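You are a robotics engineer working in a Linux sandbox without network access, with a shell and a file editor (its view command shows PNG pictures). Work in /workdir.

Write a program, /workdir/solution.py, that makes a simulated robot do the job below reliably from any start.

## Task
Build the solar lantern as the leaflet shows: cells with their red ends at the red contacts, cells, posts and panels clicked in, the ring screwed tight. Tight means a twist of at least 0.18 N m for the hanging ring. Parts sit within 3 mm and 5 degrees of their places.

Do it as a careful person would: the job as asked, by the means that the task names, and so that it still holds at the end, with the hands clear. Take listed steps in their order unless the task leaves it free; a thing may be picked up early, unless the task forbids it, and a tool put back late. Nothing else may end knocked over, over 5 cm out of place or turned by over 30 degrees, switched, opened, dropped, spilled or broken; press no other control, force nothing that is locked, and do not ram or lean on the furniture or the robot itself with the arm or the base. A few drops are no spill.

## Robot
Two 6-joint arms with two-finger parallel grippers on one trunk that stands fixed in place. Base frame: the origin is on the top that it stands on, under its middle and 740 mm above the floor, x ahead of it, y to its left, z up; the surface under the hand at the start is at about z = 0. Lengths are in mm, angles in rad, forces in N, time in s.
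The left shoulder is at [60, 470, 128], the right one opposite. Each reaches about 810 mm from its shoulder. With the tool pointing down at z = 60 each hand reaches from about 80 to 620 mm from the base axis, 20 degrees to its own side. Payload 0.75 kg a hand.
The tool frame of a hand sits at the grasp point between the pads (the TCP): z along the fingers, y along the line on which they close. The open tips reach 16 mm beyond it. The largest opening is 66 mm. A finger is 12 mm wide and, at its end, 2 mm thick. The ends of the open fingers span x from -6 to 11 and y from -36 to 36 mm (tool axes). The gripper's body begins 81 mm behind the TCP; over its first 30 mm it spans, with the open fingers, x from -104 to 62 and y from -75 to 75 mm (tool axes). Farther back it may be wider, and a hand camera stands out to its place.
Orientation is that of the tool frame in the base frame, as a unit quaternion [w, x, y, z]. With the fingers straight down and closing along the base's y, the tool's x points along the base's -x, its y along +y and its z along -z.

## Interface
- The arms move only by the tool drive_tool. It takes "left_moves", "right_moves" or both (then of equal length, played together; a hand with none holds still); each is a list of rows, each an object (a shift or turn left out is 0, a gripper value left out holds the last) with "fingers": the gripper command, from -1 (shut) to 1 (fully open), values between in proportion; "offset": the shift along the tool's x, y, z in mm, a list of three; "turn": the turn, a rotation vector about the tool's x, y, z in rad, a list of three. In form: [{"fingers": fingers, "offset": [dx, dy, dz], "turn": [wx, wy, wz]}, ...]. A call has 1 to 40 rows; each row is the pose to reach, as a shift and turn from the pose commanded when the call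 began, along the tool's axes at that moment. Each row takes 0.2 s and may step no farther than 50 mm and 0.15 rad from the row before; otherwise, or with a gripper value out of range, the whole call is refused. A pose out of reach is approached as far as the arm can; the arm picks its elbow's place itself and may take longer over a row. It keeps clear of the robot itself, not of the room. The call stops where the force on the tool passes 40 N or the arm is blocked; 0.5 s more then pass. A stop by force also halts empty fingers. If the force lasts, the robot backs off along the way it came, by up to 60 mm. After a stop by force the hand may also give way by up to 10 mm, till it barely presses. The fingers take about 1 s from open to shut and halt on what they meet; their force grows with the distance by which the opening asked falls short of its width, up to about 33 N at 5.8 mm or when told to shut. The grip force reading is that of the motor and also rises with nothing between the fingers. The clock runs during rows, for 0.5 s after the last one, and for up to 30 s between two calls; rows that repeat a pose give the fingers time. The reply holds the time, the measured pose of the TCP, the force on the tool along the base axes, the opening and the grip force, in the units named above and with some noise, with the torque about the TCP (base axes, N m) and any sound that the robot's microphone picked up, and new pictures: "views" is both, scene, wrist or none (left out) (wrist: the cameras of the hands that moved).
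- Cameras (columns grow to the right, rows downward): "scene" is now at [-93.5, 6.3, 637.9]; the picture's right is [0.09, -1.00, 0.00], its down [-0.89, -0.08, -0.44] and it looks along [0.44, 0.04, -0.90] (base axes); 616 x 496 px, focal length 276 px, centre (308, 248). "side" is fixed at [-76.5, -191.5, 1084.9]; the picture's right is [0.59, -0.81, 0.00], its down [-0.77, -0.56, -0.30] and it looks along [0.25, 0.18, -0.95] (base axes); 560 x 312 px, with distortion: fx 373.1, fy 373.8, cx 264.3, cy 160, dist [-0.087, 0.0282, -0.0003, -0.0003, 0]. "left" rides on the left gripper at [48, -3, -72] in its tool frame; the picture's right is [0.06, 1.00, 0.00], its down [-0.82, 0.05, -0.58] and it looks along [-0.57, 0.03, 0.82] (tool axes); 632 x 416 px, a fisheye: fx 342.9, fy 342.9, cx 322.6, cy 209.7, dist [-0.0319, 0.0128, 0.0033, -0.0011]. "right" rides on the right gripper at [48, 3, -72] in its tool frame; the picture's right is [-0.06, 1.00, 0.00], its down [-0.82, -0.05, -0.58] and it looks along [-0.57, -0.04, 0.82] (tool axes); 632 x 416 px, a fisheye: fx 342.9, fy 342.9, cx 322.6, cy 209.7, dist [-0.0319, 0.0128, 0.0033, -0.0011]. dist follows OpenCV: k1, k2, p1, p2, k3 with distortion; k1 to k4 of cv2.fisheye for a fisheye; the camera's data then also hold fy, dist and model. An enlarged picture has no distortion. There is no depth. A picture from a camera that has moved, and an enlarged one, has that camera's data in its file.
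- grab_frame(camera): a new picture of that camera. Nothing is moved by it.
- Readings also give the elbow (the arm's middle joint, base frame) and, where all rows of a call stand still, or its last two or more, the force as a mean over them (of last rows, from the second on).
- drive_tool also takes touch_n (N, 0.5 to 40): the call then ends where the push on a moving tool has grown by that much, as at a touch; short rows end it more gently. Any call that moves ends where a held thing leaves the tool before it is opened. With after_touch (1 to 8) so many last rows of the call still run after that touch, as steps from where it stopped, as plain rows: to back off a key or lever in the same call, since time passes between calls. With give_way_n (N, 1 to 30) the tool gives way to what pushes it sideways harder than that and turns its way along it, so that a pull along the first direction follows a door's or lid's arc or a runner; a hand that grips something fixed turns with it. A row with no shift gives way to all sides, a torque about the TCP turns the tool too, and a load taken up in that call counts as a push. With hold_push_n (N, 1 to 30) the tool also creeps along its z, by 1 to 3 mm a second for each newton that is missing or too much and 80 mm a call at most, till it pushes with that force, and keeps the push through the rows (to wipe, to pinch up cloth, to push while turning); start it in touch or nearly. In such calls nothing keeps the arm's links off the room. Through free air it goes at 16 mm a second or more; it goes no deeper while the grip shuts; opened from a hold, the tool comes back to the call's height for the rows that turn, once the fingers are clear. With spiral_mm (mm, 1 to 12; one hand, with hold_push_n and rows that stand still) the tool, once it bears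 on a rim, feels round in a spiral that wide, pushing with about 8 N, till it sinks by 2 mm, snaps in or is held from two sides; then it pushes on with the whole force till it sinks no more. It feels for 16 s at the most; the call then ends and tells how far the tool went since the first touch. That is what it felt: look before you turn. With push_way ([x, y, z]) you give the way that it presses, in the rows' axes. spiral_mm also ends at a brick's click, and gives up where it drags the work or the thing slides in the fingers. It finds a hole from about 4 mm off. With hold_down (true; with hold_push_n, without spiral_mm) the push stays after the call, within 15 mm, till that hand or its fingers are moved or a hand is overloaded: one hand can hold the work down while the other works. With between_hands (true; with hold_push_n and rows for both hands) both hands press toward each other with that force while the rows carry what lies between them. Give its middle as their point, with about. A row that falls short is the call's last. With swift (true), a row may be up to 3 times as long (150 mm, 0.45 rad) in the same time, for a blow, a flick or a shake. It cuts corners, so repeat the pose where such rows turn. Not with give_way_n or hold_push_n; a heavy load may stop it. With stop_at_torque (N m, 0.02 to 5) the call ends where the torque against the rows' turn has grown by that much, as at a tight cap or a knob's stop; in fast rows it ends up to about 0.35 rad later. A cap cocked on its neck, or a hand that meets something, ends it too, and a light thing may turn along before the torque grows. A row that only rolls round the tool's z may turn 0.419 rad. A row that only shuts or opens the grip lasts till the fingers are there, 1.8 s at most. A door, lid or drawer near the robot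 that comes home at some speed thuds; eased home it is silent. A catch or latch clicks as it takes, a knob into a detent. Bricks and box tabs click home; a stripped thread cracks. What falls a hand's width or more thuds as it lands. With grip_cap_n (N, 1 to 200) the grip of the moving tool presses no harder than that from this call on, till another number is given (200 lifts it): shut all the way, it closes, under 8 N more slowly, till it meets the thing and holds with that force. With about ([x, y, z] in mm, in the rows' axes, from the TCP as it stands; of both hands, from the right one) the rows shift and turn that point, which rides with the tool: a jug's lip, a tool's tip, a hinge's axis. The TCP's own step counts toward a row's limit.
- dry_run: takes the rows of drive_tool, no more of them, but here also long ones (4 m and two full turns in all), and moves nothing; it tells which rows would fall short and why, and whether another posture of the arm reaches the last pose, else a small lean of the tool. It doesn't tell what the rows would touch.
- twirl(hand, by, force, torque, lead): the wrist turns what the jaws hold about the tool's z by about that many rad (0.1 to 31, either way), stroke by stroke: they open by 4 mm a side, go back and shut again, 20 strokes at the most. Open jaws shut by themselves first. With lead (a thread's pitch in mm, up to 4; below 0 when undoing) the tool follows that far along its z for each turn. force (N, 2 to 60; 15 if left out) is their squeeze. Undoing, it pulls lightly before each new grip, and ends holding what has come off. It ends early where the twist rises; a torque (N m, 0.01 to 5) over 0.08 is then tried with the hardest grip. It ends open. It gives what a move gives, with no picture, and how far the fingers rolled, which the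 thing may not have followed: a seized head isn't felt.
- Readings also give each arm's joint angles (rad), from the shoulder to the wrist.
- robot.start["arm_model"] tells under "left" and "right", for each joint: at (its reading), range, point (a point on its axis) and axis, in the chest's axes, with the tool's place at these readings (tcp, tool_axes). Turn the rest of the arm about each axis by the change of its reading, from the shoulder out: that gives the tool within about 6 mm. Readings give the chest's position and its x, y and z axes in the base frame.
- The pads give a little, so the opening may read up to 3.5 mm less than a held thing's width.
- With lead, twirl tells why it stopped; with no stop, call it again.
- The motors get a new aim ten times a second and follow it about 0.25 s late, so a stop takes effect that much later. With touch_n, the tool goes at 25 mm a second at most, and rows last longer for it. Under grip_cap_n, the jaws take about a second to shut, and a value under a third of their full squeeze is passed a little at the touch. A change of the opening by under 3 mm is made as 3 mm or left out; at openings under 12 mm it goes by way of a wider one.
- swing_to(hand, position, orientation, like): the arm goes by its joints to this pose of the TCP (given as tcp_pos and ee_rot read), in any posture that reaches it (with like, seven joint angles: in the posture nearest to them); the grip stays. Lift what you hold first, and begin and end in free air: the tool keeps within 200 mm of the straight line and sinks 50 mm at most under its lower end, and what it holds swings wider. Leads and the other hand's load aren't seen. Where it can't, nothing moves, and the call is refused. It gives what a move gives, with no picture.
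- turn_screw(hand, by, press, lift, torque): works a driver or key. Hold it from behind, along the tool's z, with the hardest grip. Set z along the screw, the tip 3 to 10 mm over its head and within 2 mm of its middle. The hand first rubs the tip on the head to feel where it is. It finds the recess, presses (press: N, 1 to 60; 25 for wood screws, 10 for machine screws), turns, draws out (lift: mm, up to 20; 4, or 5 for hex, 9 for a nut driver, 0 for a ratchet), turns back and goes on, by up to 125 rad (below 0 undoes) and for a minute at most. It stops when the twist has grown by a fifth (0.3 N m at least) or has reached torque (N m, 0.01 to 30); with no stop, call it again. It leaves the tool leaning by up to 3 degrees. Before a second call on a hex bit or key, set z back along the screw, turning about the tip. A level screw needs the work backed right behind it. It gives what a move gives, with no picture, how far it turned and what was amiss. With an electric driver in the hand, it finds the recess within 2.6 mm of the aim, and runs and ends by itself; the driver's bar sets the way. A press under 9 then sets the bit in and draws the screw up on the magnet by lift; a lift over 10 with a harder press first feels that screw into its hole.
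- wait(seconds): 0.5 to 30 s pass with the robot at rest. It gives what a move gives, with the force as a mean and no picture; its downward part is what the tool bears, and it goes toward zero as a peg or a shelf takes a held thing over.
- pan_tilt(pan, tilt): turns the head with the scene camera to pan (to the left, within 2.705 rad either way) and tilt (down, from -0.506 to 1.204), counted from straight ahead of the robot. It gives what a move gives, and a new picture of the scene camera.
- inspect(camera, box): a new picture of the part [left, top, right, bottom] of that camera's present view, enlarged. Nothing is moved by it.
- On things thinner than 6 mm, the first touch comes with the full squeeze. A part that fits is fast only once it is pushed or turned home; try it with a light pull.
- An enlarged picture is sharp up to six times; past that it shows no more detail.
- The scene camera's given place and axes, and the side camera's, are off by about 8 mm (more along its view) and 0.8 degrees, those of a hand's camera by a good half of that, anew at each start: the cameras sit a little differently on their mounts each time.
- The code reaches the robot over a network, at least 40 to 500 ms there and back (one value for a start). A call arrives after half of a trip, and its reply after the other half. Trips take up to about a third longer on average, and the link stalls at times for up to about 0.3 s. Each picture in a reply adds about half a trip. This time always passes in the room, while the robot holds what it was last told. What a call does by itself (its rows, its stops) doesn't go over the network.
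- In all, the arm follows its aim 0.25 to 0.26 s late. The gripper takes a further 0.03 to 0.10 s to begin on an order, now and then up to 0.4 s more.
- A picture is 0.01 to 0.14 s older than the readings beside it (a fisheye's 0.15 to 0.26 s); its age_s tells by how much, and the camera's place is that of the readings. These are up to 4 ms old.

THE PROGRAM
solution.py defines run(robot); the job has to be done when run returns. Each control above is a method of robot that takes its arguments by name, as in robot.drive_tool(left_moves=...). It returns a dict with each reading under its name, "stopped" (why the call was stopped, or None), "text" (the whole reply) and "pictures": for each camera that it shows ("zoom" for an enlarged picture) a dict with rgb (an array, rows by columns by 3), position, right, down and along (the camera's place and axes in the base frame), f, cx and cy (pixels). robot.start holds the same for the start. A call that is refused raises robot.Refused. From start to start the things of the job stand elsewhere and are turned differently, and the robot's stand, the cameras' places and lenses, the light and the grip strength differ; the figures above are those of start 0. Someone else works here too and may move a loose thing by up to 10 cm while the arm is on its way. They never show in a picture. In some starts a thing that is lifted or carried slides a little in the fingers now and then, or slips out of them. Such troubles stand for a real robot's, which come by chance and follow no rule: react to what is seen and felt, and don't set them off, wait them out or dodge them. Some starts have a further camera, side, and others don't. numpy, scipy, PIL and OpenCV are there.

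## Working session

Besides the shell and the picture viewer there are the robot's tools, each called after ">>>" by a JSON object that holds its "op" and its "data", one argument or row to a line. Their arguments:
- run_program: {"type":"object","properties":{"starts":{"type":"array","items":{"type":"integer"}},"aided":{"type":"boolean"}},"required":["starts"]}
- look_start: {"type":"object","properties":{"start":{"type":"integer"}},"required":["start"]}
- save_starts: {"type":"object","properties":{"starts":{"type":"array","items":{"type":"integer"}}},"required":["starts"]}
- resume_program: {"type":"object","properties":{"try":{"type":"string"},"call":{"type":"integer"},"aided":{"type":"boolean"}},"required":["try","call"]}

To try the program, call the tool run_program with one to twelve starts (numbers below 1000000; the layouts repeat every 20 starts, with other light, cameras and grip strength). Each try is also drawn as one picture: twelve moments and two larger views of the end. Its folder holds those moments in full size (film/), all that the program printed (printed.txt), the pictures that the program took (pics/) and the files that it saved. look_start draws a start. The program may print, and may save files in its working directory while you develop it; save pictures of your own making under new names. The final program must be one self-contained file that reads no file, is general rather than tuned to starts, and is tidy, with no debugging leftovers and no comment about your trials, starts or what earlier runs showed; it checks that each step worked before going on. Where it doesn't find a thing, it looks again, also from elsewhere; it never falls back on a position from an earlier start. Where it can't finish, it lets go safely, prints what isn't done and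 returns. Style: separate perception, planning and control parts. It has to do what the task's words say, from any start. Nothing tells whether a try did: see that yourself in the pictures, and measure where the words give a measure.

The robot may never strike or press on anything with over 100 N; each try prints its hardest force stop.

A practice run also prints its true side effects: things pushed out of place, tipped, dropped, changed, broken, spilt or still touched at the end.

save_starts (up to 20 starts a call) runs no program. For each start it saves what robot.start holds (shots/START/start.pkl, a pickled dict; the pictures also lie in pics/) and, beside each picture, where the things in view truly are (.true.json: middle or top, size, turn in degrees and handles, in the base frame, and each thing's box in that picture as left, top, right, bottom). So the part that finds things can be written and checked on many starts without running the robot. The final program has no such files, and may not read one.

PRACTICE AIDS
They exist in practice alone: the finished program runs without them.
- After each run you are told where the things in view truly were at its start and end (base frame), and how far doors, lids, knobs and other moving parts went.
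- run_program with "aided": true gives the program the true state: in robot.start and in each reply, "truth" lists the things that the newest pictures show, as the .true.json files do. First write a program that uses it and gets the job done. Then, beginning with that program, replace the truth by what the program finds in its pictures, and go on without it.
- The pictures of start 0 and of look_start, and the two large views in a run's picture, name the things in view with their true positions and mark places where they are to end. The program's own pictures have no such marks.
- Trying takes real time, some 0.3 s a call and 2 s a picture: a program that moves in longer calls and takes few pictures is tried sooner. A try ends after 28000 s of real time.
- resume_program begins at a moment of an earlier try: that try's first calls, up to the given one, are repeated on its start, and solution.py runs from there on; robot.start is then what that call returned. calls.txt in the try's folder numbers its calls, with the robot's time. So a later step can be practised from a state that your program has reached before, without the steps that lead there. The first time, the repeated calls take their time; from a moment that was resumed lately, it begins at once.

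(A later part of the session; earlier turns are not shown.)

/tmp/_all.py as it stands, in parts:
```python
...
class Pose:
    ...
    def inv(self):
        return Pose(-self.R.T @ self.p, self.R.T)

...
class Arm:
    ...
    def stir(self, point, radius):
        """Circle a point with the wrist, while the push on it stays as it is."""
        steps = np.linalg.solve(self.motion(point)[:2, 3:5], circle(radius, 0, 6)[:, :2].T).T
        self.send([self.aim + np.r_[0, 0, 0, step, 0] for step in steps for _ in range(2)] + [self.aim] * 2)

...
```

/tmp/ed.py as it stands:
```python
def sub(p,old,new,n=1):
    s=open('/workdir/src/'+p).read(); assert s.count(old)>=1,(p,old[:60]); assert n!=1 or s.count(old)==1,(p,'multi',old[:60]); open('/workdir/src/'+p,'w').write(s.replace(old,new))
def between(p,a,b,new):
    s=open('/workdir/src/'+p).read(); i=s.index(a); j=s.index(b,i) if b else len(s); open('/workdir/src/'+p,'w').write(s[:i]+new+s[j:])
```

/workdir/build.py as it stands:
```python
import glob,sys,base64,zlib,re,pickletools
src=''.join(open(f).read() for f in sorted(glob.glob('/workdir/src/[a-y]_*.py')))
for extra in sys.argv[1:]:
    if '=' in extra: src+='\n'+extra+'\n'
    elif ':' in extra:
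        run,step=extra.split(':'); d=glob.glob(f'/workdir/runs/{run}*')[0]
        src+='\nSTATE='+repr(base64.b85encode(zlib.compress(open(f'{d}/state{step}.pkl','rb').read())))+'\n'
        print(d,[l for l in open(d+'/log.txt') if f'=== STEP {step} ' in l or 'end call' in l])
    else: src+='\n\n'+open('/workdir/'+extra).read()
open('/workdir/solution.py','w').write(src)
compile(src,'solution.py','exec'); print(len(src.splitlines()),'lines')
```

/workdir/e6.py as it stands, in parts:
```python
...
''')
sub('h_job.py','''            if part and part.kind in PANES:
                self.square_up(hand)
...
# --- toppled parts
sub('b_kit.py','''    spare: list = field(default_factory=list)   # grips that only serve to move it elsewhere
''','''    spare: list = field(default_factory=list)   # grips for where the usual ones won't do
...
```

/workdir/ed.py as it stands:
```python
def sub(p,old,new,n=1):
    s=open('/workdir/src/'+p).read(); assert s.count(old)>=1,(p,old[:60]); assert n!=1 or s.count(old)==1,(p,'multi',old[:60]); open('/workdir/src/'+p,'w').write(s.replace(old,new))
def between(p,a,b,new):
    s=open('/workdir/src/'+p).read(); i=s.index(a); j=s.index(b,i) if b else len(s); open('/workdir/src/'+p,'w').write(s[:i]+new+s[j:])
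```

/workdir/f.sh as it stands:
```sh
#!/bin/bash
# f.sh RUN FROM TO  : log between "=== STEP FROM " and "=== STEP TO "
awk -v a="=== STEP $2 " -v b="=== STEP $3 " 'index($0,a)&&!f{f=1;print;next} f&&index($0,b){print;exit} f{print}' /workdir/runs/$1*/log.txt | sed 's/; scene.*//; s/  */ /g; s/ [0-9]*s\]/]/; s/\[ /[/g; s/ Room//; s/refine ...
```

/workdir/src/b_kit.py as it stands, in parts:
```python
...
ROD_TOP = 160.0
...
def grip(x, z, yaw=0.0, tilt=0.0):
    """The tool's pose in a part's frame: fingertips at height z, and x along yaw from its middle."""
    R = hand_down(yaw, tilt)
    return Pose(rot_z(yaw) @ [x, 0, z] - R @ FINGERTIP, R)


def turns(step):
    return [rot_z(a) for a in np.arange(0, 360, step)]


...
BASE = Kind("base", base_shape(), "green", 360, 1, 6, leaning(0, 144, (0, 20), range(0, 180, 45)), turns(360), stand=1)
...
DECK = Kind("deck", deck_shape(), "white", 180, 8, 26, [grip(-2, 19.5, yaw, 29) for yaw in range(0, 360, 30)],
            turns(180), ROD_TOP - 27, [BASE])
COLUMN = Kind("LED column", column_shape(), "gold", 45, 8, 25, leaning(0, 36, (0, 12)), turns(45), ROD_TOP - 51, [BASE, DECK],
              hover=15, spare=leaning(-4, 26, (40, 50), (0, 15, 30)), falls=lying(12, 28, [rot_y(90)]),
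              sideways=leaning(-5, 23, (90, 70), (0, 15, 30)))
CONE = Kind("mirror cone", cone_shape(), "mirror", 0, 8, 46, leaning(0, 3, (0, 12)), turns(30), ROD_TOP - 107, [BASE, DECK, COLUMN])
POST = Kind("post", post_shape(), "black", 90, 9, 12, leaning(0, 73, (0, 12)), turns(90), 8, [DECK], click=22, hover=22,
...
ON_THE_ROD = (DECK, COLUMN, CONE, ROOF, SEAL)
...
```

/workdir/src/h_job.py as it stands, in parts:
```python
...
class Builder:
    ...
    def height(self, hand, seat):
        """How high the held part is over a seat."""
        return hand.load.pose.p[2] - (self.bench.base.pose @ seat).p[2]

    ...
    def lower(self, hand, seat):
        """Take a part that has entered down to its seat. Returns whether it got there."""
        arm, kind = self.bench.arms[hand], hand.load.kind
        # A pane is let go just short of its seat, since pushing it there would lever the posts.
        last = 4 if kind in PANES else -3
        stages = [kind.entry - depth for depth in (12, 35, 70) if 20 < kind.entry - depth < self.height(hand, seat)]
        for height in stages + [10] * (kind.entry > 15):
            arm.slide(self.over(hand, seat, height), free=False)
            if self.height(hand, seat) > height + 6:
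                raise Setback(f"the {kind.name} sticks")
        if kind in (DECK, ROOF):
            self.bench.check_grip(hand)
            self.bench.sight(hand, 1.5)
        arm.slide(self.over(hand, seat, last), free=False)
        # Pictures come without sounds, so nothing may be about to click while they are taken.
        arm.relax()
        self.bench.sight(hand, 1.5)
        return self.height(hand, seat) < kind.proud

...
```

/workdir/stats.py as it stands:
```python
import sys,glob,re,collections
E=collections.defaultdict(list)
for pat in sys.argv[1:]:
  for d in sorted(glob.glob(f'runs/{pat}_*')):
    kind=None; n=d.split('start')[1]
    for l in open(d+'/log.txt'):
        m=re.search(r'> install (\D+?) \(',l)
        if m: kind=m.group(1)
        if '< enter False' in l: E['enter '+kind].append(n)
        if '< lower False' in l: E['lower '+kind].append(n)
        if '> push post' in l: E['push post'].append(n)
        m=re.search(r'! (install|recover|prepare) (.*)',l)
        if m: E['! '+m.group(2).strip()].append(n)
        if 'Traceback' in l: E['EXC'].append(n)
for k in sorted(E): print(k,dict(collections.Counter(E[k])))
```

```bash
cd /workdir && grep -h 'confirm mirror cone' runs/04[4-9]*/log.txt | awk '{print $NF}' | sort -n | uniq -c | awk '{printf "%s(%s) ",$2,$1}'; cat > /tmp/p.py <<'EOF'
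from ed import *
sub('b_kit.py','turns(30), ROD_TOP - 107, [BASE, DECK, COLUMN])','turns(30), ROD_TOP - 107, [BASE, DECK, COLUMN],\n            match=0.56)')
sub('h_job.py','''            if self.height(hand, seat) > height + 6:
''','''            if kind in ON_THE_ROD and self.height(hand, seat) > height + 3.5:
                arm.stir(hand.grip.inv().p, 2.2)
            if self.height(hand, seat) > height + 6:
''')
EOF
python3 /tmp/p.py; python3 build.py z_dev.py x_job.py STOP=16 044_start79:15r1; for s in 79 83 84 78; do W=150 ./f.sh 044_start$s 15r1 15r3 | grep -E 'found|!' | head -4; done
```

```text
0.00(7) 0.01(1) 0.02(1) 0.03(1) 0.05(1) 0.06(1) 0.07(2) 0.08(1) 0.09(1) 0.10(7) 0.12(5) 0.13(1) 0.14(3) 0.15(1) 0.16(1) 0.17(1) 0.63(1) 0.64(2) 0.66(1) 0.67(6) 0.68(5) 0.69(2) 0.70(2) 0.71(3) 0.72(6) 0.73(1) 0.74(2) 0.75(2) 0.76(2) 0.77(2) 0.79(3) 0.82(2) /workdir/runs/044_start79 ['[810 1237s] === STEP 15r1 call 810\n', '[931 1457s] end call 931 real 1398\n']
2846 lines
[817] found 1 of 1 [280, 281, 282, 283] ring(96.3,-34.0,15.3 y-67.3 l104.0)
[825] ! fetch there is no way to take the ring to its seat
[825] ! install there is no way to take the ring to its seat
[831] found 1 of 1 [287, 288, 289, 290] ring(96.4,-33.9,15.2 y-67.4 l104.1)
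[939] found 1 of 1 [305, 306, 307, 308] ring(78.1,-56.0,17.0 y-99.8 l103.5)
[954] ! grasp the ring can't be taken as planned
[954] ! take the ring can't be taken as planned
[954] ! fetch the ring can't be taken as planned
[926] found 1 of 1 [299, 300, 301, 302] ring(87.0,-27.9,12.0 y-3.5 l102.8)
[934] ! fetch there is no way to take the ring to its seat
[934] ! install there is no way to take the ring to its seat
[940] found 1 of 1 [306, 307, 308, 309] ring(86.1,-27.9,14.9 y-3.7 l102.3)
[888] found 1 of 1 [287, 288, 289, 290] ring(84.2,-99.5,19.0 y36.6 l95.0)
[907] ! grasp the grip missed the ring
[907] ! take the grip missed the ring
[907] ! fetch the grip missed the ring
```

```bash
cd /workdir && python3 build.py z_dev.py x_job.py; df -h /workdir | tail -1; du -sh runs
```

```text
2842 lines
/dev/vda        252G   18G   64G  22% /
17G	runs
```

>>> {"op": "run_program", "data": {
  "starts": [109,110,111,112,113,114,115,116,117,118,119,120],
  "aided": true
}}

```text
start 109: the program ran to its end; ended at 1821 s after 1191 calls; force stops 0; side effects: none; picture: runs/054_start109/film.png
truly, at the start (base frame, mm): lantern base middle [212.0, -13.0, 80.0], turned -76.0 degrees; lantern deck middle [105.0, -210.0, 22.0], turned -90.0 degrees; led column middle [255.0, -330.0, 36.0], turned -90.0 degrees; mirror cone middle [195.0, -330.0, 15.0], turned -90.0 degrees; wide frosted pane middle [211.0, 338.0, 50.0], turned -86.0 degrees; narrow frosted pane middle [219.0, 228.0, 50.0], turned -86.0 degrees; wide frosted pane middle [271.0, 342.0, 50.0], turned -86.0 degrees; narrow frosted pane middle [279.0, 233.0, 50.0], turned -86.0 degrees; lantern roof middle [230.0, -210.0, 20.0], turned -90.0 degrees; red seal middle [130.0, -330.0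, 12.0], turned -90.0 degrees; lantern cell middle [50.0, 327.0, 20.0], turned -86.0 degrees; lantern cell middle [58.0, 217.0, 20.0], turned -86.0 degrees; corner post middle [129.0, 352.0, 55.0], turned -86.0 degrees; corner post middle [132.0, 302.0, 55.0], turned -86.0 degrees; corner post middle [136.0, 252.0, 55.0], turned -86.0 degrees; corner post middle [139.0, 203.0, 55.0], turned -86.0 degrees
truly, at the end (base frame, mm): lantern base middle [201.0, 27.0, 80.0], turned -83.0 degrees; lantern deck middle [203.0, 28.0, 38.0], turned 97.0 degrees; led column middle [202.0, 28.0, 80.0], turned 97.0 degrees; mirror cone middle [202.0, 27.0, 115.0], turned 71.0 degrees; wide frosted pane middle [238.0, 32.0, 81.0], turned -83.0 degrees; narrow frosted pane middle [208.0, -18.0, 81.0], turned 7.0 degrees; wide frosted pane middle [167.0, 23.0, 81.0], turned -83.0 degrees; narrow frosted pane middle [197.0, 73.0, 81.0], turned 7.0 degrees; lantern roof middle [202.0, 28.0, 130.0], turned -83.0 degrees; red seal middle [202.0, 27.0, 146.0], turned 133.0 degrees; lantern cell middle [182.0, 25.0, 15.0], turned -83.0 degrees; lantern cell middle [223.0, 30.0, 16.0], turned -84.0 degrees; corner post middle [161.0, 69.0, 78.0], turned -83.0 degrees; corner post middle [232.0, 78.0, 77.0], turned -83.0 degrees; corner post middle [173.0, -23.0, 78.0], turned -83.0 degrees; corner post middle [244.0, -13.0, 78.0], turned -83.0 degrees
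Step 3: the deck is not where it was seen.
Step 15: the seal doesn't go home.
done 18 unheard 0

start 110: the program ran to its end; ended at 1770 s after 1045 calls; force stops 0; side effects: none; picture: runs/054_start110/film.png
truly, at the start (base frame, mm): lantern base middle [219.0, 53.0, 80.0], turned -53.0 degrees; lantern deck middle [105.0, -210.0, 22.0], turned -90.0 degrees; led column middle [255.0, -330.0, 36.0], turned -90.0 degrees; mirror cone middle [195.0, -330.0, 15.0], turned -90.0 degrees; wide frosted pane middle [224.0, 339.0, 50.0], turned -90.0 degrees; narrow frosted pane middle [224.0, 229.0, 50.0], turned -90.0 degrees; wide frosted pane middle [284.0, 339.0, 50.0], turned -90.0 degrees; narrow frosted pane middle [284.0, 229.0, 50.0], turned -90.0 degrees; lantern roof middle [230.0, -210.0, 20.0], turned -90.0 degrees; red seal middle [130.0, -330.0, 12.0], turned -90.0 degrees; lantern cell middle [62.0, 338.0, 20.0], turned -90.0 degrees; lantern cell middle [63.0, 228.0, 20.0], turned -90.0 degrees; corner post middle [142.0, 358.0, 55.0], turned -90.0 degrees; corner post middle [142.0, 308.0, 55.0], turned -90.0 degrees; corner post middle [143.0, 258.0, 55.0], turned -90.0 degrees; corner post middle [143.0, 208.0, 55.0], turned -90.0 degrees
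truly, at the end (base frame, mm): lantern base middle [209.0, 30.0, 80.0], turned -57.0 degrees; lantern deck middle [210.0, 32.0, 38.0], turned 123.0 degrees; led column middle [210.0, 32.0, 80.0], turned 168.0 degrees; mirror cone middle [210.0, 32.0, 115.0], turned 125.0 degrees; wide frosted pane middle [240.0, 52.0, 81.0], turned -58.0 degrees; narrow frosted pane middle [185.0, 71.0, 81.0], turned -147.0 degrees; wide frosted pane middle [180.0, 13.0, 81.0], turned -57.0 degrees; narrow frosted pane middle [235.0, -7.0, 81.0], turned -147.0 degrees; lantern roof middle [210.0, 32.0, 130.0], turned -57.0 degrees; red seal middle [210.0, 32.0, 146.0], turned 123.0 degrees; lantern cell middle [192.0, 20.0, 16.0], turned -57.0 degrees; lantern cell middle [227.0, 42.0, 16.0], turned -57.0 degrees; corner post middle [155.0, 51.0, 78.0], turned -58.0 degrees; corner post middle [216.0, 90.0, 78.0], turned -57.0 degrees; corner post middle [204.0, -26.0, 78.0], turned -58.0 degrees; corner post middle [265.0, 12.0, 78.0], turned -57.0 degrees
done 18 unheard 0

start 111: the program ran to its end; ended at 1855 s after 1129 calls; force stops 0; side effects: none; picture: runs/054_start111/film.png
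truly, at the start (base frame, mm): lantern base middle [214.0, -15.0, 80.0], turned -100.0 degrees; lantern deck middle [105.0, -210.0, 22.0], turned -90.0 degrees; led column middle [255.0, -330.0, 36.0], turned -90.0 degrees; mirror cone middle [195.0, -330.0, 15.0], turned -90.0 degrees; wide frosted pane middle [223.0, 336.0, 50.0], turned -86.0 degrees; narrow frosted pane middle [230.0, 226.0, 50.0], turned -86.0 degrees; wide frosted pane middle [282.0, 339.0, 50.0], turned -86.0 degrees; narrow frosted pane middle [289.0, 230.0, 50.0], turned -86.0 degrees; lantern roof middle [230.0, -210.0, 20.0], turned -90.0 degrees; red seal middle [130.0, -330.0, 12.0], turned -90.0 degrees; lantern cell middle [62.0, 325.0, 20.0], turned -86.0 degrees; lantern cell middle [69.0, 216.0, 20.0], turned -86.0 degrees; corner post middle [140.0, 350.0, 55.0], turned -86.0 degrees; corner post middle [143.0, 300.0, 55.0], turned -86.0 degrees; corner post middle [146.0, 251.0, 55.0], turned -86.0 degrees; corner post middle [150.0, 201.0, 55.0], turned -86.0 degrees
truly, at the end (base frame, mm): lantern base middle [201.0, 27.0, 80.0], turned -102.0 degrees; lantern deck middle [202.0, 27.0, 38.0], turned -102.0 degrees; led column middle [202.0, 27.0, 80.0], turned 78.0 degrees; mirror cone middle [201.0, 27.0, 115.0], turned 84.0 degrees; wide frosted pane middle [237.0, 20.0, 81.0], turned -102.0 degrees; narrow frosted pane middle [192.0, -18.0, 81.0], turned -12.0 degrees; wide frosted pane middle [166.0, 35.0, 81.0], turned -101.0 degrees; narrow frosted pane middle [211.0, 73.0, 81.0], turned -12.0 degrees; lantern roof middle [201.0, 27.0, 130.0], turned -101.0 degrees; red seal middle [202.0, 27.0, 146.0], turned 139.0 degrees; lantern cell middle [181.0, 31.0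, 15.0], turned -101.0 degrees; lantern cell middle [223.0, 23.0, 16.0], turned -102.0 degrees; corner post middle [176.0, 80.0, 77.0], turned -102.0 degrees; corner post middle [246.0, 65.0, 78.0], turned -102.0 degrees; corner post middle [157.0, -11.0, 78.0], turned -102.0 degrees; corner post middle [228.0, -25.0, 78.0], turned -102.0 degrees
Step 2: the cell slipped out of the fingers.
Step 2: the cell is not where it was seen.
Step 2: the cell is not where it was seen.
Step 2: the arm was at the end of its reach.
done 18 unheard 0

start 112: the program ran to its end; ended at 1572 s after 1030 calls; force stops 0; side effects: none; picture: runs/054_start112/film.png
truly, at the start (base frame, mm): lantern base middle [235.0, 43.0, 80.0], turned -105.0 degrees; lantern deck middle [105.0, -210.0, 22.0], turned -90.0 degrees; led column middle [255.0, -330.0, 36.0], turned -90.0 degrees; mirror cone middle [195.0, -330.0, 15.0], turned -90.0 degrees; wide frosted pane middle [198.0, 338.0, 50.0], turned -89.0 degrees; narrow frosted pane middle [199.0, 228.0, 50.0], turned -89.0 degrees; wide frosted pane middle [258.0, 339.0, 50.0], turned -89.0 degrees; narrow frosted pane middle [259.0, 229.0, 50.0], turned -89.0 degrees; lantern roof middle [230.0, -210.0, 20.0], turned -90.0 degrees; red seal middle [130.0, -330.0, 12.0], turned -90.0 degrees; lantern cell middle [36.0, 336.0, 20.0], turned -89.0 degrees; lantern cell middle [38.0, 226.0, 20.0], turned -89.0 degrees; corner post middle [116.0, 357.0, 55.0], turned -89.0 degrees; corner post middle [117.0, 307.0, 55.0], turned -89.0 degrees; corner post middle [118.0, 257.0, 55.0], turned -89.0 degrees; corner post middle [118.0, 207.0, 55.0], turned -89.0 degrees
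truly, at the end (base frame, mm): lantern base middle [210.0, 23.0, 80.0], turned -111.0 degrees; lantern deck middle [211.0, 23.0, 38.0], turned -111.0 degrees; led column middle [211.0, 23.0, 80.0], turned 159.0 degrees; mirror cone middle [211.0, 23.0, 115.0], turned 160.0 degrees; wide frosted pane middle [244.0, 10.0, 81.0], turned -111.0 degrees; narrow frosted pane middle [194.0, -20.0, 81.0], turned -21.0 degrees; wide frosted pane middle [177.0, 36.0, 81.0], turned -111.0 degrees; narrow frosted pane middle [227.0, 66.0, 81.0], turned -21.0 degrees; lantern roof middle [211.0, 23.0, 130.0], turned -111.0 degrees; red seal middle [211.0, 23.0, 146.0], turned 130.0 degrees; lantern cell middle [191.0, 30.0, 16.0], turned -111.0 degrees; lantern cell middle [231.0, 15.0, 15.0], turned -112.0 degrees; corner post middle [194.0, 79.0, 77.0], turned -112.0 degrees; corner post middle [261.0, 53.0, 78.0], turned -111.0 degrees; corner post middle [161.0, -7.0, 78.0], turned -111.0 degrees; corner post middle [228.0, -33.0, 78.0], turned -111.0 degrees
done 18 unheard 0

start 113: the program ran to its end; ended at 2022 s after 1030 calls; force stops 0; side effects: none; picture: runs/054_start113/film.png
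truly, at the start (base frame, mm): lantern base middle [201.0, 8.0, 80.0], turned -106.0 degrees; lantern deck middle [105.0, -210.0, 22.0], turned -90.0 degrees; led column middle [255.0, -330.0, 36.0], turned -90.0 degrees; mirror cone middle [195.0, -330.0, 15.0], turned -90.0 degrees; wide frosted pane middle [208.0, 335.0, 50.0], turned -87.0 degrees; narrow frosted pane middle [213.0, 225.0, 50.0], turned -87.0 degrees; wide frosted pane middle [268.0, 338.0, 50.0], turned -87.0 degrees; narrow frosted pane middle [273.0, 228.0, 50.0], turned -87.0 degrees; lantern roof middle [230.0, -210.0, 20.0], turned -90.0 degrees; red seal middle [130.0, -330.0, 12.0], turned -90.0 degrees; lantern cell middle [47.0, 327.0, 20.0], turned -87.0 degrees; lantern cell middle [52.0, 217.0, 20.0], turned -87.0 degrees; corner post middle [126.0, 351.0, 55.0], turned -87.0 degrees; corner post middle [128.0, 301.0, 55.0], turned -87.0 degrees; corner post middle [131.0, 251.0, 55.0], turned -87.0 degrees; corner post middle [133.0, 201.0, 55.0], turned -87.0 degrees
truly, at the end (base frame, mm): lantern base middle [207.0, 31.0, 80.0], turned -108.0 degrees; lantern deck middle [208.0, 31.0, 38.0], turned -108.0 degrees; led column middle [208.0, 31.0, 80.0], turned 161.0 degrees; mirror cone middle [208.0, 31.0, 115.0], turned 75.0 degrees; wide frosted pane middle [242.0, 20.0, 81.0], turned -108.0 degrees; narrow frosted pane middle [193.0, -12.0, 81.0], turned -18.0 degrees; wide frosted pane middle [174.0, 43.0, 81.0], turned -108.0 degrees; narrow frosted pane middle [222.0, 75.0, 81.0], turned -19.0 degrees; lantern roof middle [208.0, 31.0, 130.0], turned -109.0 degrees; red seal middle [208.0, 31.0, 146.0], turned 133.0 degrees; lantern cell middle [189.0, 37.0,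 16.0], turned -109.0 degrees; lantern cell middle [228.0, 24.0, 15.0], turned -108.0 degrees; corner post middle [189.0, 86.0, 78.0], turned -108.0 degrees; corner post middle [257.0, 63.0, 78.0], turned -108.0 degrees; corner post middle [159.0, -1.0, 77.0], turned -108.0 degrees; corner post middle [228.0, -24.0, 78.0], turned -108.0 degrees
done 18 unheard 0

start 114: the program ran to its end; ended at 2232 s after 1146 calls; force stops 0; side effects: none; picture: runs/054_start114/film.png
truly, at the start (base frame, mm): lantern base middle [211.0, 7.0, 80.0], turned -71.0 degrees; lantern deck middle [105.0, -210.0, 22.0], turned -90.0 degrees; led column middle [255.0, -330.0, 36.0], turned -90.0 degrees; mirror cone middle [195.0, -330.0, 15.0], turned -90.0 degrees; wide frosted pane middle [196.0, 340.0, 50.0], turned -89.0 degrees; narrow frosted pane middle [197.0, 230.0, 50.0], turned -89.0 degrees; wide frosted pane middle [256.0, 341.0, 50.0], turned -89.0 degrees; narrow frosted pane middle [257.0, 231.0, 50.0], turned -89.0 degrees; lantern roof middle [230.0, -210.0, 20.0], turned -90.0 degrees; red seal middle [130.0, -330.0, 12.0], turned -90.0 degrees; lantern cell middle [34.0, 338.0, 20.0], turned -89.0 degrees; lantern cell middle [36.0, 228.0, 20.0], turned -89.0 degrees; corner post middle [114.0, 359.0, 55.0], turned -89.0 degrees; corner post middle [115.0, 309.0, 55.0], turned -89.0 degrees; corner post middle [115.0, 259.0, 55.0], turned -89.0 degrees; corner post middle [116.0, 209.0, 55.0], turned -89.0 degrees
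truly, at the end (base frame, mm): lantern base middle [201.0, 31.0, 80.0], turned -71.0 degrees; lantern deck middle [203.0, 32.0, 38.0], turned 109.0 degrees; led column middle [203.0, 32.0, 80.0], turned 64.0 degrees; mirror cone middle [202.0, 31.0, 115.0], turned 83.0 degrees; wide frosted pane middle [237.0, 44.0, 81.0], turned -71.0 degrees; narrow frosted pane middle [218.0, -11.0, 81.0], turned -161.0 degrees; wide frosted pane middle [169.0, 20.0, 81.0], turned -71.0 degrees; narrow frosted pane middle [187.0, 76.0, 81.0], turned -161.0 degrees; lantern roof middle [203.0, 32.0, 130.0], turned -71.0 degrees; red seal middle [203.0, 32.0, 146.0], turned 80.0 degrees; lantern cell middle [183.0, 25.0, 15.0], turned -71.0 degrees; lantern cell middle [222.0, 38.0, 15.0], turned -71.0 degrees; corner post middle [154.0, 64.0, 77.0], turned -70.0 degrees; corner post middle [222.0, 88.0, 77.0], turned -72.0 degrees; corner post middle [184.0, -23.0, 77.0], turned -71.0 degrees; corner post middle [252.0, 1.0, 77.0], turned -71.0 degrees
Step 12: the narrow pane doesn't enter.
Step 12: the narrow pane doesn't enter.
Step 18: the solar panel slipped out of the fingers.
done 18 unheard 0

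start 115: the program ran to its end; ended at 1731 s after 1040 calls; force stops 0; side effects: none; picture: runs/054_start115/film.png
truly, at the start (base frame, mm): lantern base middle [192.0, 44.0, 80.0], turned -107.0 degrees; lantern deck middle [105.0, -210.0, 22.0], turned -90.0 degrees; led column middle [255.0, -330.0, 36.0], turned -90.0 degrees; mirror cone middle [195.0, -330.0, 15.0], turned -90.0 degrees; wide frosted pane middle [205.0, 338.0, 50.0], turned -91.0 degrees; narrow frosted pane middle [203.0, 228.0, 50.0], turned -91.0 degrees; wide frosted pane middle [265.0, 336.0, 50.0], turned -91.0 degrees; narrow frosted pane middle [263.0, 226.0, 50.0], turned -91.0 degrees; lantern roof middle [230.0, -210.0, 20.0], turned -90.0 degrees; red seal middle [130.0, -330.0, 12.0], turned -90.0 degrees; lantern cell middle [44.0, 342.0, 20.0], turned -91.0 degrees; lantern cell middle [41.0, 232.0, 20.0], turned -91.0 degrees; corner post middle [125.0, 360.0, 55.0], turned -91.0 degrees; corner post middle [123.0, 310.0, 55.0], turned -91.0 degrees; corner post middle [122.0, 260.0, 55.0], turned -91.0 degrees; corner post middle [121.0, 210.0, 55.0], turned -91.0 degrees
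truly, at the end (base frame, mm): lantern base middle [204.0, 29.0, 80.0], turned -105.0 degrees; lantern deck middle [204.0, 28.0, 38.0], turned -105.0 degrees; led column middle [204.0, 29.0, 80.0], turned 165.0 degrees; mirror cone middle [204.0, 29.0, 115.0], turned 165.0 degrees; wide frosted pane middle [169.0, 38.0, 81.0], turned -105.0 degrees; narrow frosted pane middle [216.0, 73.0, 81.0], turned -14.0 degrees; wide frosted pane middle [239.0, 20.0, 81.0], turned -105.0 degrees; narrow frosted pane middle [192.0, -16.0, 81.0], turned -15.0 degrees; lantern roof middle [204.0, 29.0, 130.0], turned -105.0 degrees; red seal middle [204.0, 29.0, 146.0], turned 136.0 degrees; lantern cell middle [185.0, 34.0, 15.0], turned -105.0 degrees; lantern cell middle [225.0, 23.0, 16.0], turned -105.0 degrees; corner post middle [181.0, 82.0, 78.0], turned -105.0 degrees; corner post middle [251.0, 64.0, 77.0], turned -105.0 degrees; corner post middle [158.0, -7.0, 78.0], turned -105.0 degrees; corner post middle [228.0, -25.0, 78.0], turned -105.0 degrees
done 18 unheard 0

start 116: the program ran to its end; ended at 1774 s after 1185 calls; force stops 0; side effects: none; picture: runs/054_start116/film.png
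truly, at the start (base frame, mm): lantern base middle [233.0, 6.0, 80.0], turned -106.0 degrees; lantern deck middle [105.0, -210.0, 22.0], turned -90.0 degrees; led column middle [255.0, -330.0, 36.0], turned -90.0 degrees; mirror cone middle [195.0, -330.0, 15.0], turned -90.0 degrees; wide frosted pane middle [200.0, 332.0, 50.0], turned -89.0 degrees; narrow frosted pane middle [201.0, 222.0, 50.0], turned -89.0 degrees; wide frosted pane middle [260.0, 333.0, 50.0], turned -89.0 degrees; narrow frosted pane middle [261.0, 223.0, 50.0], turned -89.0 degrees; lantern roof middle [230.0, -210.0, 20.0], turned -90.0 degrees; red seal middle [130.0, -330.0, 12.0], turned -90.0 degrees; lantern cell middle [39.0, 330.0, 20.0], turned -89.0 degrees; lantern cell middle [40.0, 220.0, 20.0], turned -89.0 degrees; corner post middle [119.0, 351.0, 55.0], turned -89.0 degrees; corner post middle [119.0, 301.0, 55.0], turned -89.0 degrees; corner post middle [120.0, 251.0, 55.0], turned -89.0 degrees; corner post middle [120.0, 201.0, 55.0], turned -89.0 degrees
truly, at the end (base frame, mm): lantern base middle [205.0, 28.0, 80.0], turned -105.0 degrees; lantern deck middle [206.0, 28.0, 38.0], turned -105.0 degrees; led column middle [206.0, 28.0, 80.0], turned 75.0 degrees; mirror cone middle [206.0, 28.0, 115.0], turned 78.0 degrees; wide frosted pane middle [241.0, 19.0, 81.0], turned -105.0 degrees; narrow frosted pane middle [194.0, -16.0, 81.0], turned -15.0 degrees; wide frosted pane middle [171.0, 38.0, 81.0], turned -105.0 degrees; narrow frosted pane middle [218.0, 73.0, 81.0], turned -15.0 degrees; lantern roof middle [206.0, 28.0, 130.0], turned -105.0 degrees; red seal middle [206.0, 28.0, 146.0], turned 136.0 degrees; lantern cell middle [186.0, 33.0, 15.0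], turned -105.0 degrees; lantern cell middle [227.0, 22.0, 16.0], turned -106.0 degrees; corner post middle [183.0, 82.0, 77.0], turned -106.0 degrees; corner post middle [253.0, 63.0, 78.0], turned -105.0 degrees; corner post middle [159.0, -7.0, 78.0], turned -105.0 degrees; corner post middle [229.0, -26.0, 78.0], turned -106.0 degrees
Step 17: the solar panel is not where it was seen.
Step 17: the solar panel doesn't click.
done 18 unheard 0

start 117: the program ran to its end; ended at 1769 s after 1130 calls; force stops 0; side effects: none; picture: runs/054_start117/film.png
truly, at the start (base frame, mm): lantern base middle [205.0, -22.0, 80.0], turned -93.0 degrees; lantern deck middle [105.0, -210.0, 22.0], turned -90.0 degrees; led column middle [255.0, -330.0, 36.0], turned -90.0 degrees; mirror cone middle [195.0, -330.0, 15.0], turned -90.0 degrees; wide frosted pane middle [201.0, 339.0, 50.0], turned -86.0 degrees; narrow frosted pane middle [208.0, 229.0, 50.0], turned -86.0 degrees; wide frosted pane middle [261.0, 343.0, 50.0], turned -86.0 degrees; narrow frosted pane middle [268.0, 233.0, 50.0], turned -86.0 degrees; lantern roof middle [230.0, -210.0, 20.0], turned -90.0 degrees; red seal middle [130.0, -330.0, 12.0], turned -90.0 degrees; lantern cell middle [40.0, 328.0, 20.0], turned -86.0 degrees; lantern cell middle [47.0, 218.0, 20.0], turned -86.0 degrees; corner post middle [118.0, 353.0, 55.0], turned -86.0 degrees; corner post middle [122.0, 303.0, 55.0], turned -86.0 degrees; corner post middle [125.0, 254.0, 55.0], turned -86.0 degrees; corner post middle [129.0, 204.0, 55.0], turned -86.0 degrees
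truly, at the end (base frame, mm): lantern base middle [201.0, 28.0, 80.0], turned -97.0 degrees; lantern deck middle [202.0, 28.0, 38.0], turned -96.0 degrees; led column middle [202.0, 28.0, 80.0], turned 83.0 degrees; mirror cone middle [202.0, 27.0, 115.0], turned 58.0 degrees; wide frosted pane middle [237.0, 24.0, 81.0], turned -96.0 degrees; narrow frosted pane middle [197.0, -18.0, 81.0], turned 174.0 degrees; wide frosted pane middle [166.0, 31.0, 81.0], turned -96.0 degrees; narrow frosted pane middle [207.0, 73.0, 81.0], turned -6.0 degrees; lantern roof middle [202.0, 27.0, 130.0], turned -96.0 degrees; red seal middle [202.0, 28.0, 146.0], turned 148.0 degrees; lantern cell middle [181.0, 30.0, 15.0], turned -97.0 degrees; lantern cell middle [223.0, 25.0, 16.0], turned -97.0 degrees; corner post middle [171.0, 77.0, 78.0], turned -97.0 degrees; corner post middle [243.0, 70.0, 77.0], turned -96.0 degrees; corner post middle [161.0, -14.0, 78.0], turned -97.0 degrees; corner post middle [233.0, -22.0, 77.0], turned -6.0 degrees
Step 18: the solar panel doesn't click.
done 18 unheard 0

start 118: the program ran to its end; ended at 2116 s after 1094 calls; force stops 0; side effects: none; picture: runs/054_start118/film.png
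truly, at the start (base frame, mm): lantern base middle [218.0, 17.0, 80.0], turned -72.0 degrees; lantern deck middle [105.0, -210.0, 22.0], turned -90.0 degrees; led column middle [255.0, -330.0, 36.0], turned -90.0 degrees; mirror cone middle [195.0, -330.0, 15.0], turned -90.0 degrees; wide frosted pane middle [203.0, 337.0, 50.0], turned -92.0 degrees; narrow frosted pane middle [199.0, 227.0, 50.0], turned -92.0 degrees; wide frosted pane middle [263.0, 335.0, 50.0], turned -92.0 degrees; narrow frosted pane middle [259.0, 225.0, 50.0], turned -92.0 degrees; lantern roof middle [230.0, -210.0, 20.0], turned -90.0 degrees; red seal middle [130.0, -330.0, 12.0], turned -90.0 degrees; lantern cell middle [42.0, 343.0, 20.0], turned -92.0 degrees; lantern cell middle [38.0, 233.0, 20.0], turned -92.0 degrees; corner post middle [123.0, 360.0, 55.0], turned -92.0 degrees; corner post middle [121.0, 310.0, 55.0], turned -92.0 degrees; corner post middle [119.0, 260.0, 55.0], turned -92.0 degrees; corner post middle [117.0, 210.0, 55.0], turned -92.0 degrees
truly, at the end (base frame, mm): lantern base middle [205.0, 32.0, 80.0], turned -74.0 degrees; lantern deck middle [206.0, 32.0, 38.0], turned 106.0 degrees; led column middle [206.0, 33.0, 80.0], turned 158.0 degrees; mirror cone middle [206.0, 33.0, 115.0], turned 106.0 degrees; wide frosted pane middle [172.0, 23.0, 81.0], turned -74.0 degrees; narrow frosted pane middle [194.0, 77.0, 81.0], turned -164.0 degrees; wide frosted pane middle [241.0, 43.0, 81.0], turned -74.0 degrees; narrow frosted pane middle [218.0, -12.0, 81.0], turned -164.0 degrees; lantern roof middle [206.0, 33.0, 130.0], turned -74.0 degrees; red seal middle [206.0, 32.0, 146.0], turned 136.0 degrees; lantern cell middle [186.0, 26.0, 15.0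], turned -74.0 degrees; lantern cell middle [226.0, 38.0, 16.0], turned -74.0 degrees; corner post middle [159.0, 67.0, 78.0], turned -74.0 degrees; corner post middle [228.0, 87.0, 77.0], turned -74.0 degrees; corner post middle [184.0, -21.0, 77.0], turned -74.0 degrees; corner post middle [254.0, -2.0, 78.0], turned -74.0 degrees
done 18 unheard 0

start 119: the program ran to its end; ended at 1689 s after 1065 calls; force stops 0; side effects: none; picture: runs/054_start119/film.png
truly, at the start (base frame, mm): lantern base middle [215.0, 23.0, 80.0], turned -89.0 degrees; lantern deck middle [105.0, -210.0, 22.0], turned -90.0 degrees; led column middle [255.0, -330.0, 36.0], turned -90.0 degrees; mirror cone middle [195.0, -330.0, 15.0], turned -90.0 degrees; wide frosted pane middle [209.0, 334.0, 50.0], turned -88.0 degrees; narrow frosted pane middle [213.0, 224.0, 50.0], turned -88.0 degrees; wide frosted pane middle [269.0, 336.0, 50.0], turned -88.0 degrees; narrow frosted pane middle [272.0, 226.0, 50.0], turned -88.0 degrees; lantern roof middle [230.0, -210.0, 20.0], turned -90.0 degrees; red seal middle [130.0, -330.0, 12.0], turned -90.0 degrees; lantern cell middle [48.0, 329.0, 20.0], turned -88.0 degrees; lantern cell middle [51.0, 219.0, 20.0], turned -88.0 degrees; corner post middle [127.0, 352.0, 55.0], turned -88.0 degrees; corner post middle [129.0, 302.0, 55.0], turned -88.0 degrees; corner post middle [130.0, 252.0, 55.0], turned -88.0 degrees; corner post middle [132.0, 202.0, 55.0], turned -88.0 degrees
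truly, at the end (base frame, mm): lantern base middle [214.0, 25.0, 80.0], turned -90.0 degrees; lantern deck middle [215.0, 26.0, 38.0], turned 90.0 degrees; led column middle [215.0, 26.0, 80.0], turned 135.0 degrees; mirror cone middle [215.0, 26.0, 115.0], turned 147.0 degrees; wide frosted pane middle [251.0, 26.0, 81.0], turned -90.0 degrees; narrow frosted pane middle [214.0, -20.0, 81.0], turned -1.0 degrees; wide frosted pane middle [179.0, 26.0, 81.0], turned -90.0 degrees; narrow frosted pane middle [215.0, 72.0, 81.0], turned 0.0 degrees; lantern roof middle [216.0, 26.0, 130.0], turned -90.0 degrees; red seal middle [216.0, 26.0, 146.0], turned 125.0 degrees; lantern cell middle [195.0, 25.0, 15.0], turned -90.0 degrees; lantern cell middle [237.0, 25.0, 15.0], turned -90.0 degrees; corner post middle [179.0, 72.0, 78.0], turned -90.0 degrees; corner post middle [251.0, 72.0, 78.0], turned -90.0 degrees; corner post middle [179.0, -20.0, 77.0], turned -90.0 degrees; corner post middle [251.0, -20.0, 78.0], turned -90.0 degrees
Step 10: the wide pane doesn't enter.
Step 10: the wide pane doesn't enter.
done 18 unheard 0

start 120: the program ran to its end; ended at 1800 s after 1096 calls; force stops 0; side effects: none; picture: runs/054_start120/film.png
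truly, at the start (base frame, mm): lantern base middle [192.0, -27.0, 80.0], turned -71.0 degrees; lantern deck middle [105.0, -210.0, 22.0], turned -90.0 degrees; led column middle [255.0, -330.0, 36.0], turned -90.0 degrees; mirror cone middle [195.0, -330.0, 15.0], turned -90.0 degrees; wide frosted pane middle [213.0, 332.0, 50.0], turned -89.0 degrees; narrow frosted pane middle [214.0, 222.0, 50.0], turned -89.0 degrees; wide frosted pane middle [273.0, 333.0, 50.0], turned -89.0 degrees; narrow frosted pane middle [274.0, 223.0, 50.0], turned -89.0 degrees; lantern roof middle [230.0, -210.0, 20.0], turned -90.0 degrees; red seal middle [130.0, -330.0, 12.0], turned -90.0 degrees; lantern cell middle [52.0, 330.0, 20.0], turned -89.0 degrees; lantern cell middle [53.0, 220.0, 20.0], turned -89.0 degrees; corner post middle [131.0, 351.0, 55.0], turned -89.0 degrees; corner post middle [132.0, 301.0, 55.0], turned -89.0 degrees; corner post middle [133.0, 251.0, 55.0], turned -89.0 degrees; corner post middle [133.0, 201.0, 55.0], turned -89.0 degrees
truly, at the end (base frame, mm): lantern base middle [198.0, 24.0, 80.0], turned -72.0 degrees; lantern deck middle [199.0, 25.0, 38.0], turned 108.0 degrees; led column middle [199.0, 25.0, 80.0], turned 63.0 degrees; mirror cone middle [199.0, 25.0, 115.0], turned 81.0 degrees; wide frosted pane middle [233.0, 36.0, 81.0], turned -72.0 degrees; narrow frosted pane middle [213.0, -19.0, 81.0], turned 18.0 degrees; wide frosted pane middle [165.0, 14.0, 81.0], turned -72.0 degrees; narrow frosted pane middle [185.0, 69.0, 81.0], turned -162.0 degrees; lantern roof middle [200.0, 25.0, 130.0], turned -72.0 degrees; red seal middle [199.0, 25.0, 146.0], turned 141.0 degrees; lantern cell middle [180.0, 18.0, 16.0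], turned -72.0 degrees; lantern cell middle [219.0, 31.0, 16.0], turned -72.0 degrees; corner post middle [151.0, 57.0, 78.0], turned -72.0 degrees; corner post middle [219.0, 80.0, 78.0], turned -72.0 degrees; corner post middle [180.0, -30.0, 78.0], turned -72.0 degrees; corner post middle [248.0, -8.0, 78.0], turned -71.0 degrees
Step 4: the LED column sticks.
Step 10: the wide pane doesn't enter.
done 18 unheard 0
```

```bash
cd /workdir && python3 stats.py 054 && wc -l src/*.py
```

```text
! the LED column sticks {'120': 1}
! the arm was at the end of its reach {'111': 1}
! the cell is not where it was seen {'111': 2}
! the cell slipped out of the fingers {'111': 1}
! the deck is not where it was seen {'109': 1}
! the narrow pane doesn't enter {'114': 2}
! the seal doesn't go home {'109': 1}
! the solar panel doesn't click {'116': 1, '117': 1}
! the solar panel is not where it was seen {'116': 1}
! the solar panel slipped out of the fingers {'114': 1}
! the wide pane doesn't enter {'119': 2, '120': 1}
enter cell {'109': 1, '118': 1}
enter narrow pane {'114': 2}
enter post {'115': 1, '118': 2, '120': 1}
enter seal {'109': 2, '114': 1}
enter wide pane {'119': 2, '120': 1}
lower post {'112': 1}
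lower ring {'110': 1}
lower seal {'109': 3}
push post {'116': 8, '117': 8}
   223 src/a_geom.py
   242 src/b_kit.py
   383 src/c_track.py
   270 src/d_find.py
   508 src/e_kin.py
   232 src/f_arm.py
   347 src/g_bench.py
   454 src/h_job.py
  2659 total
```

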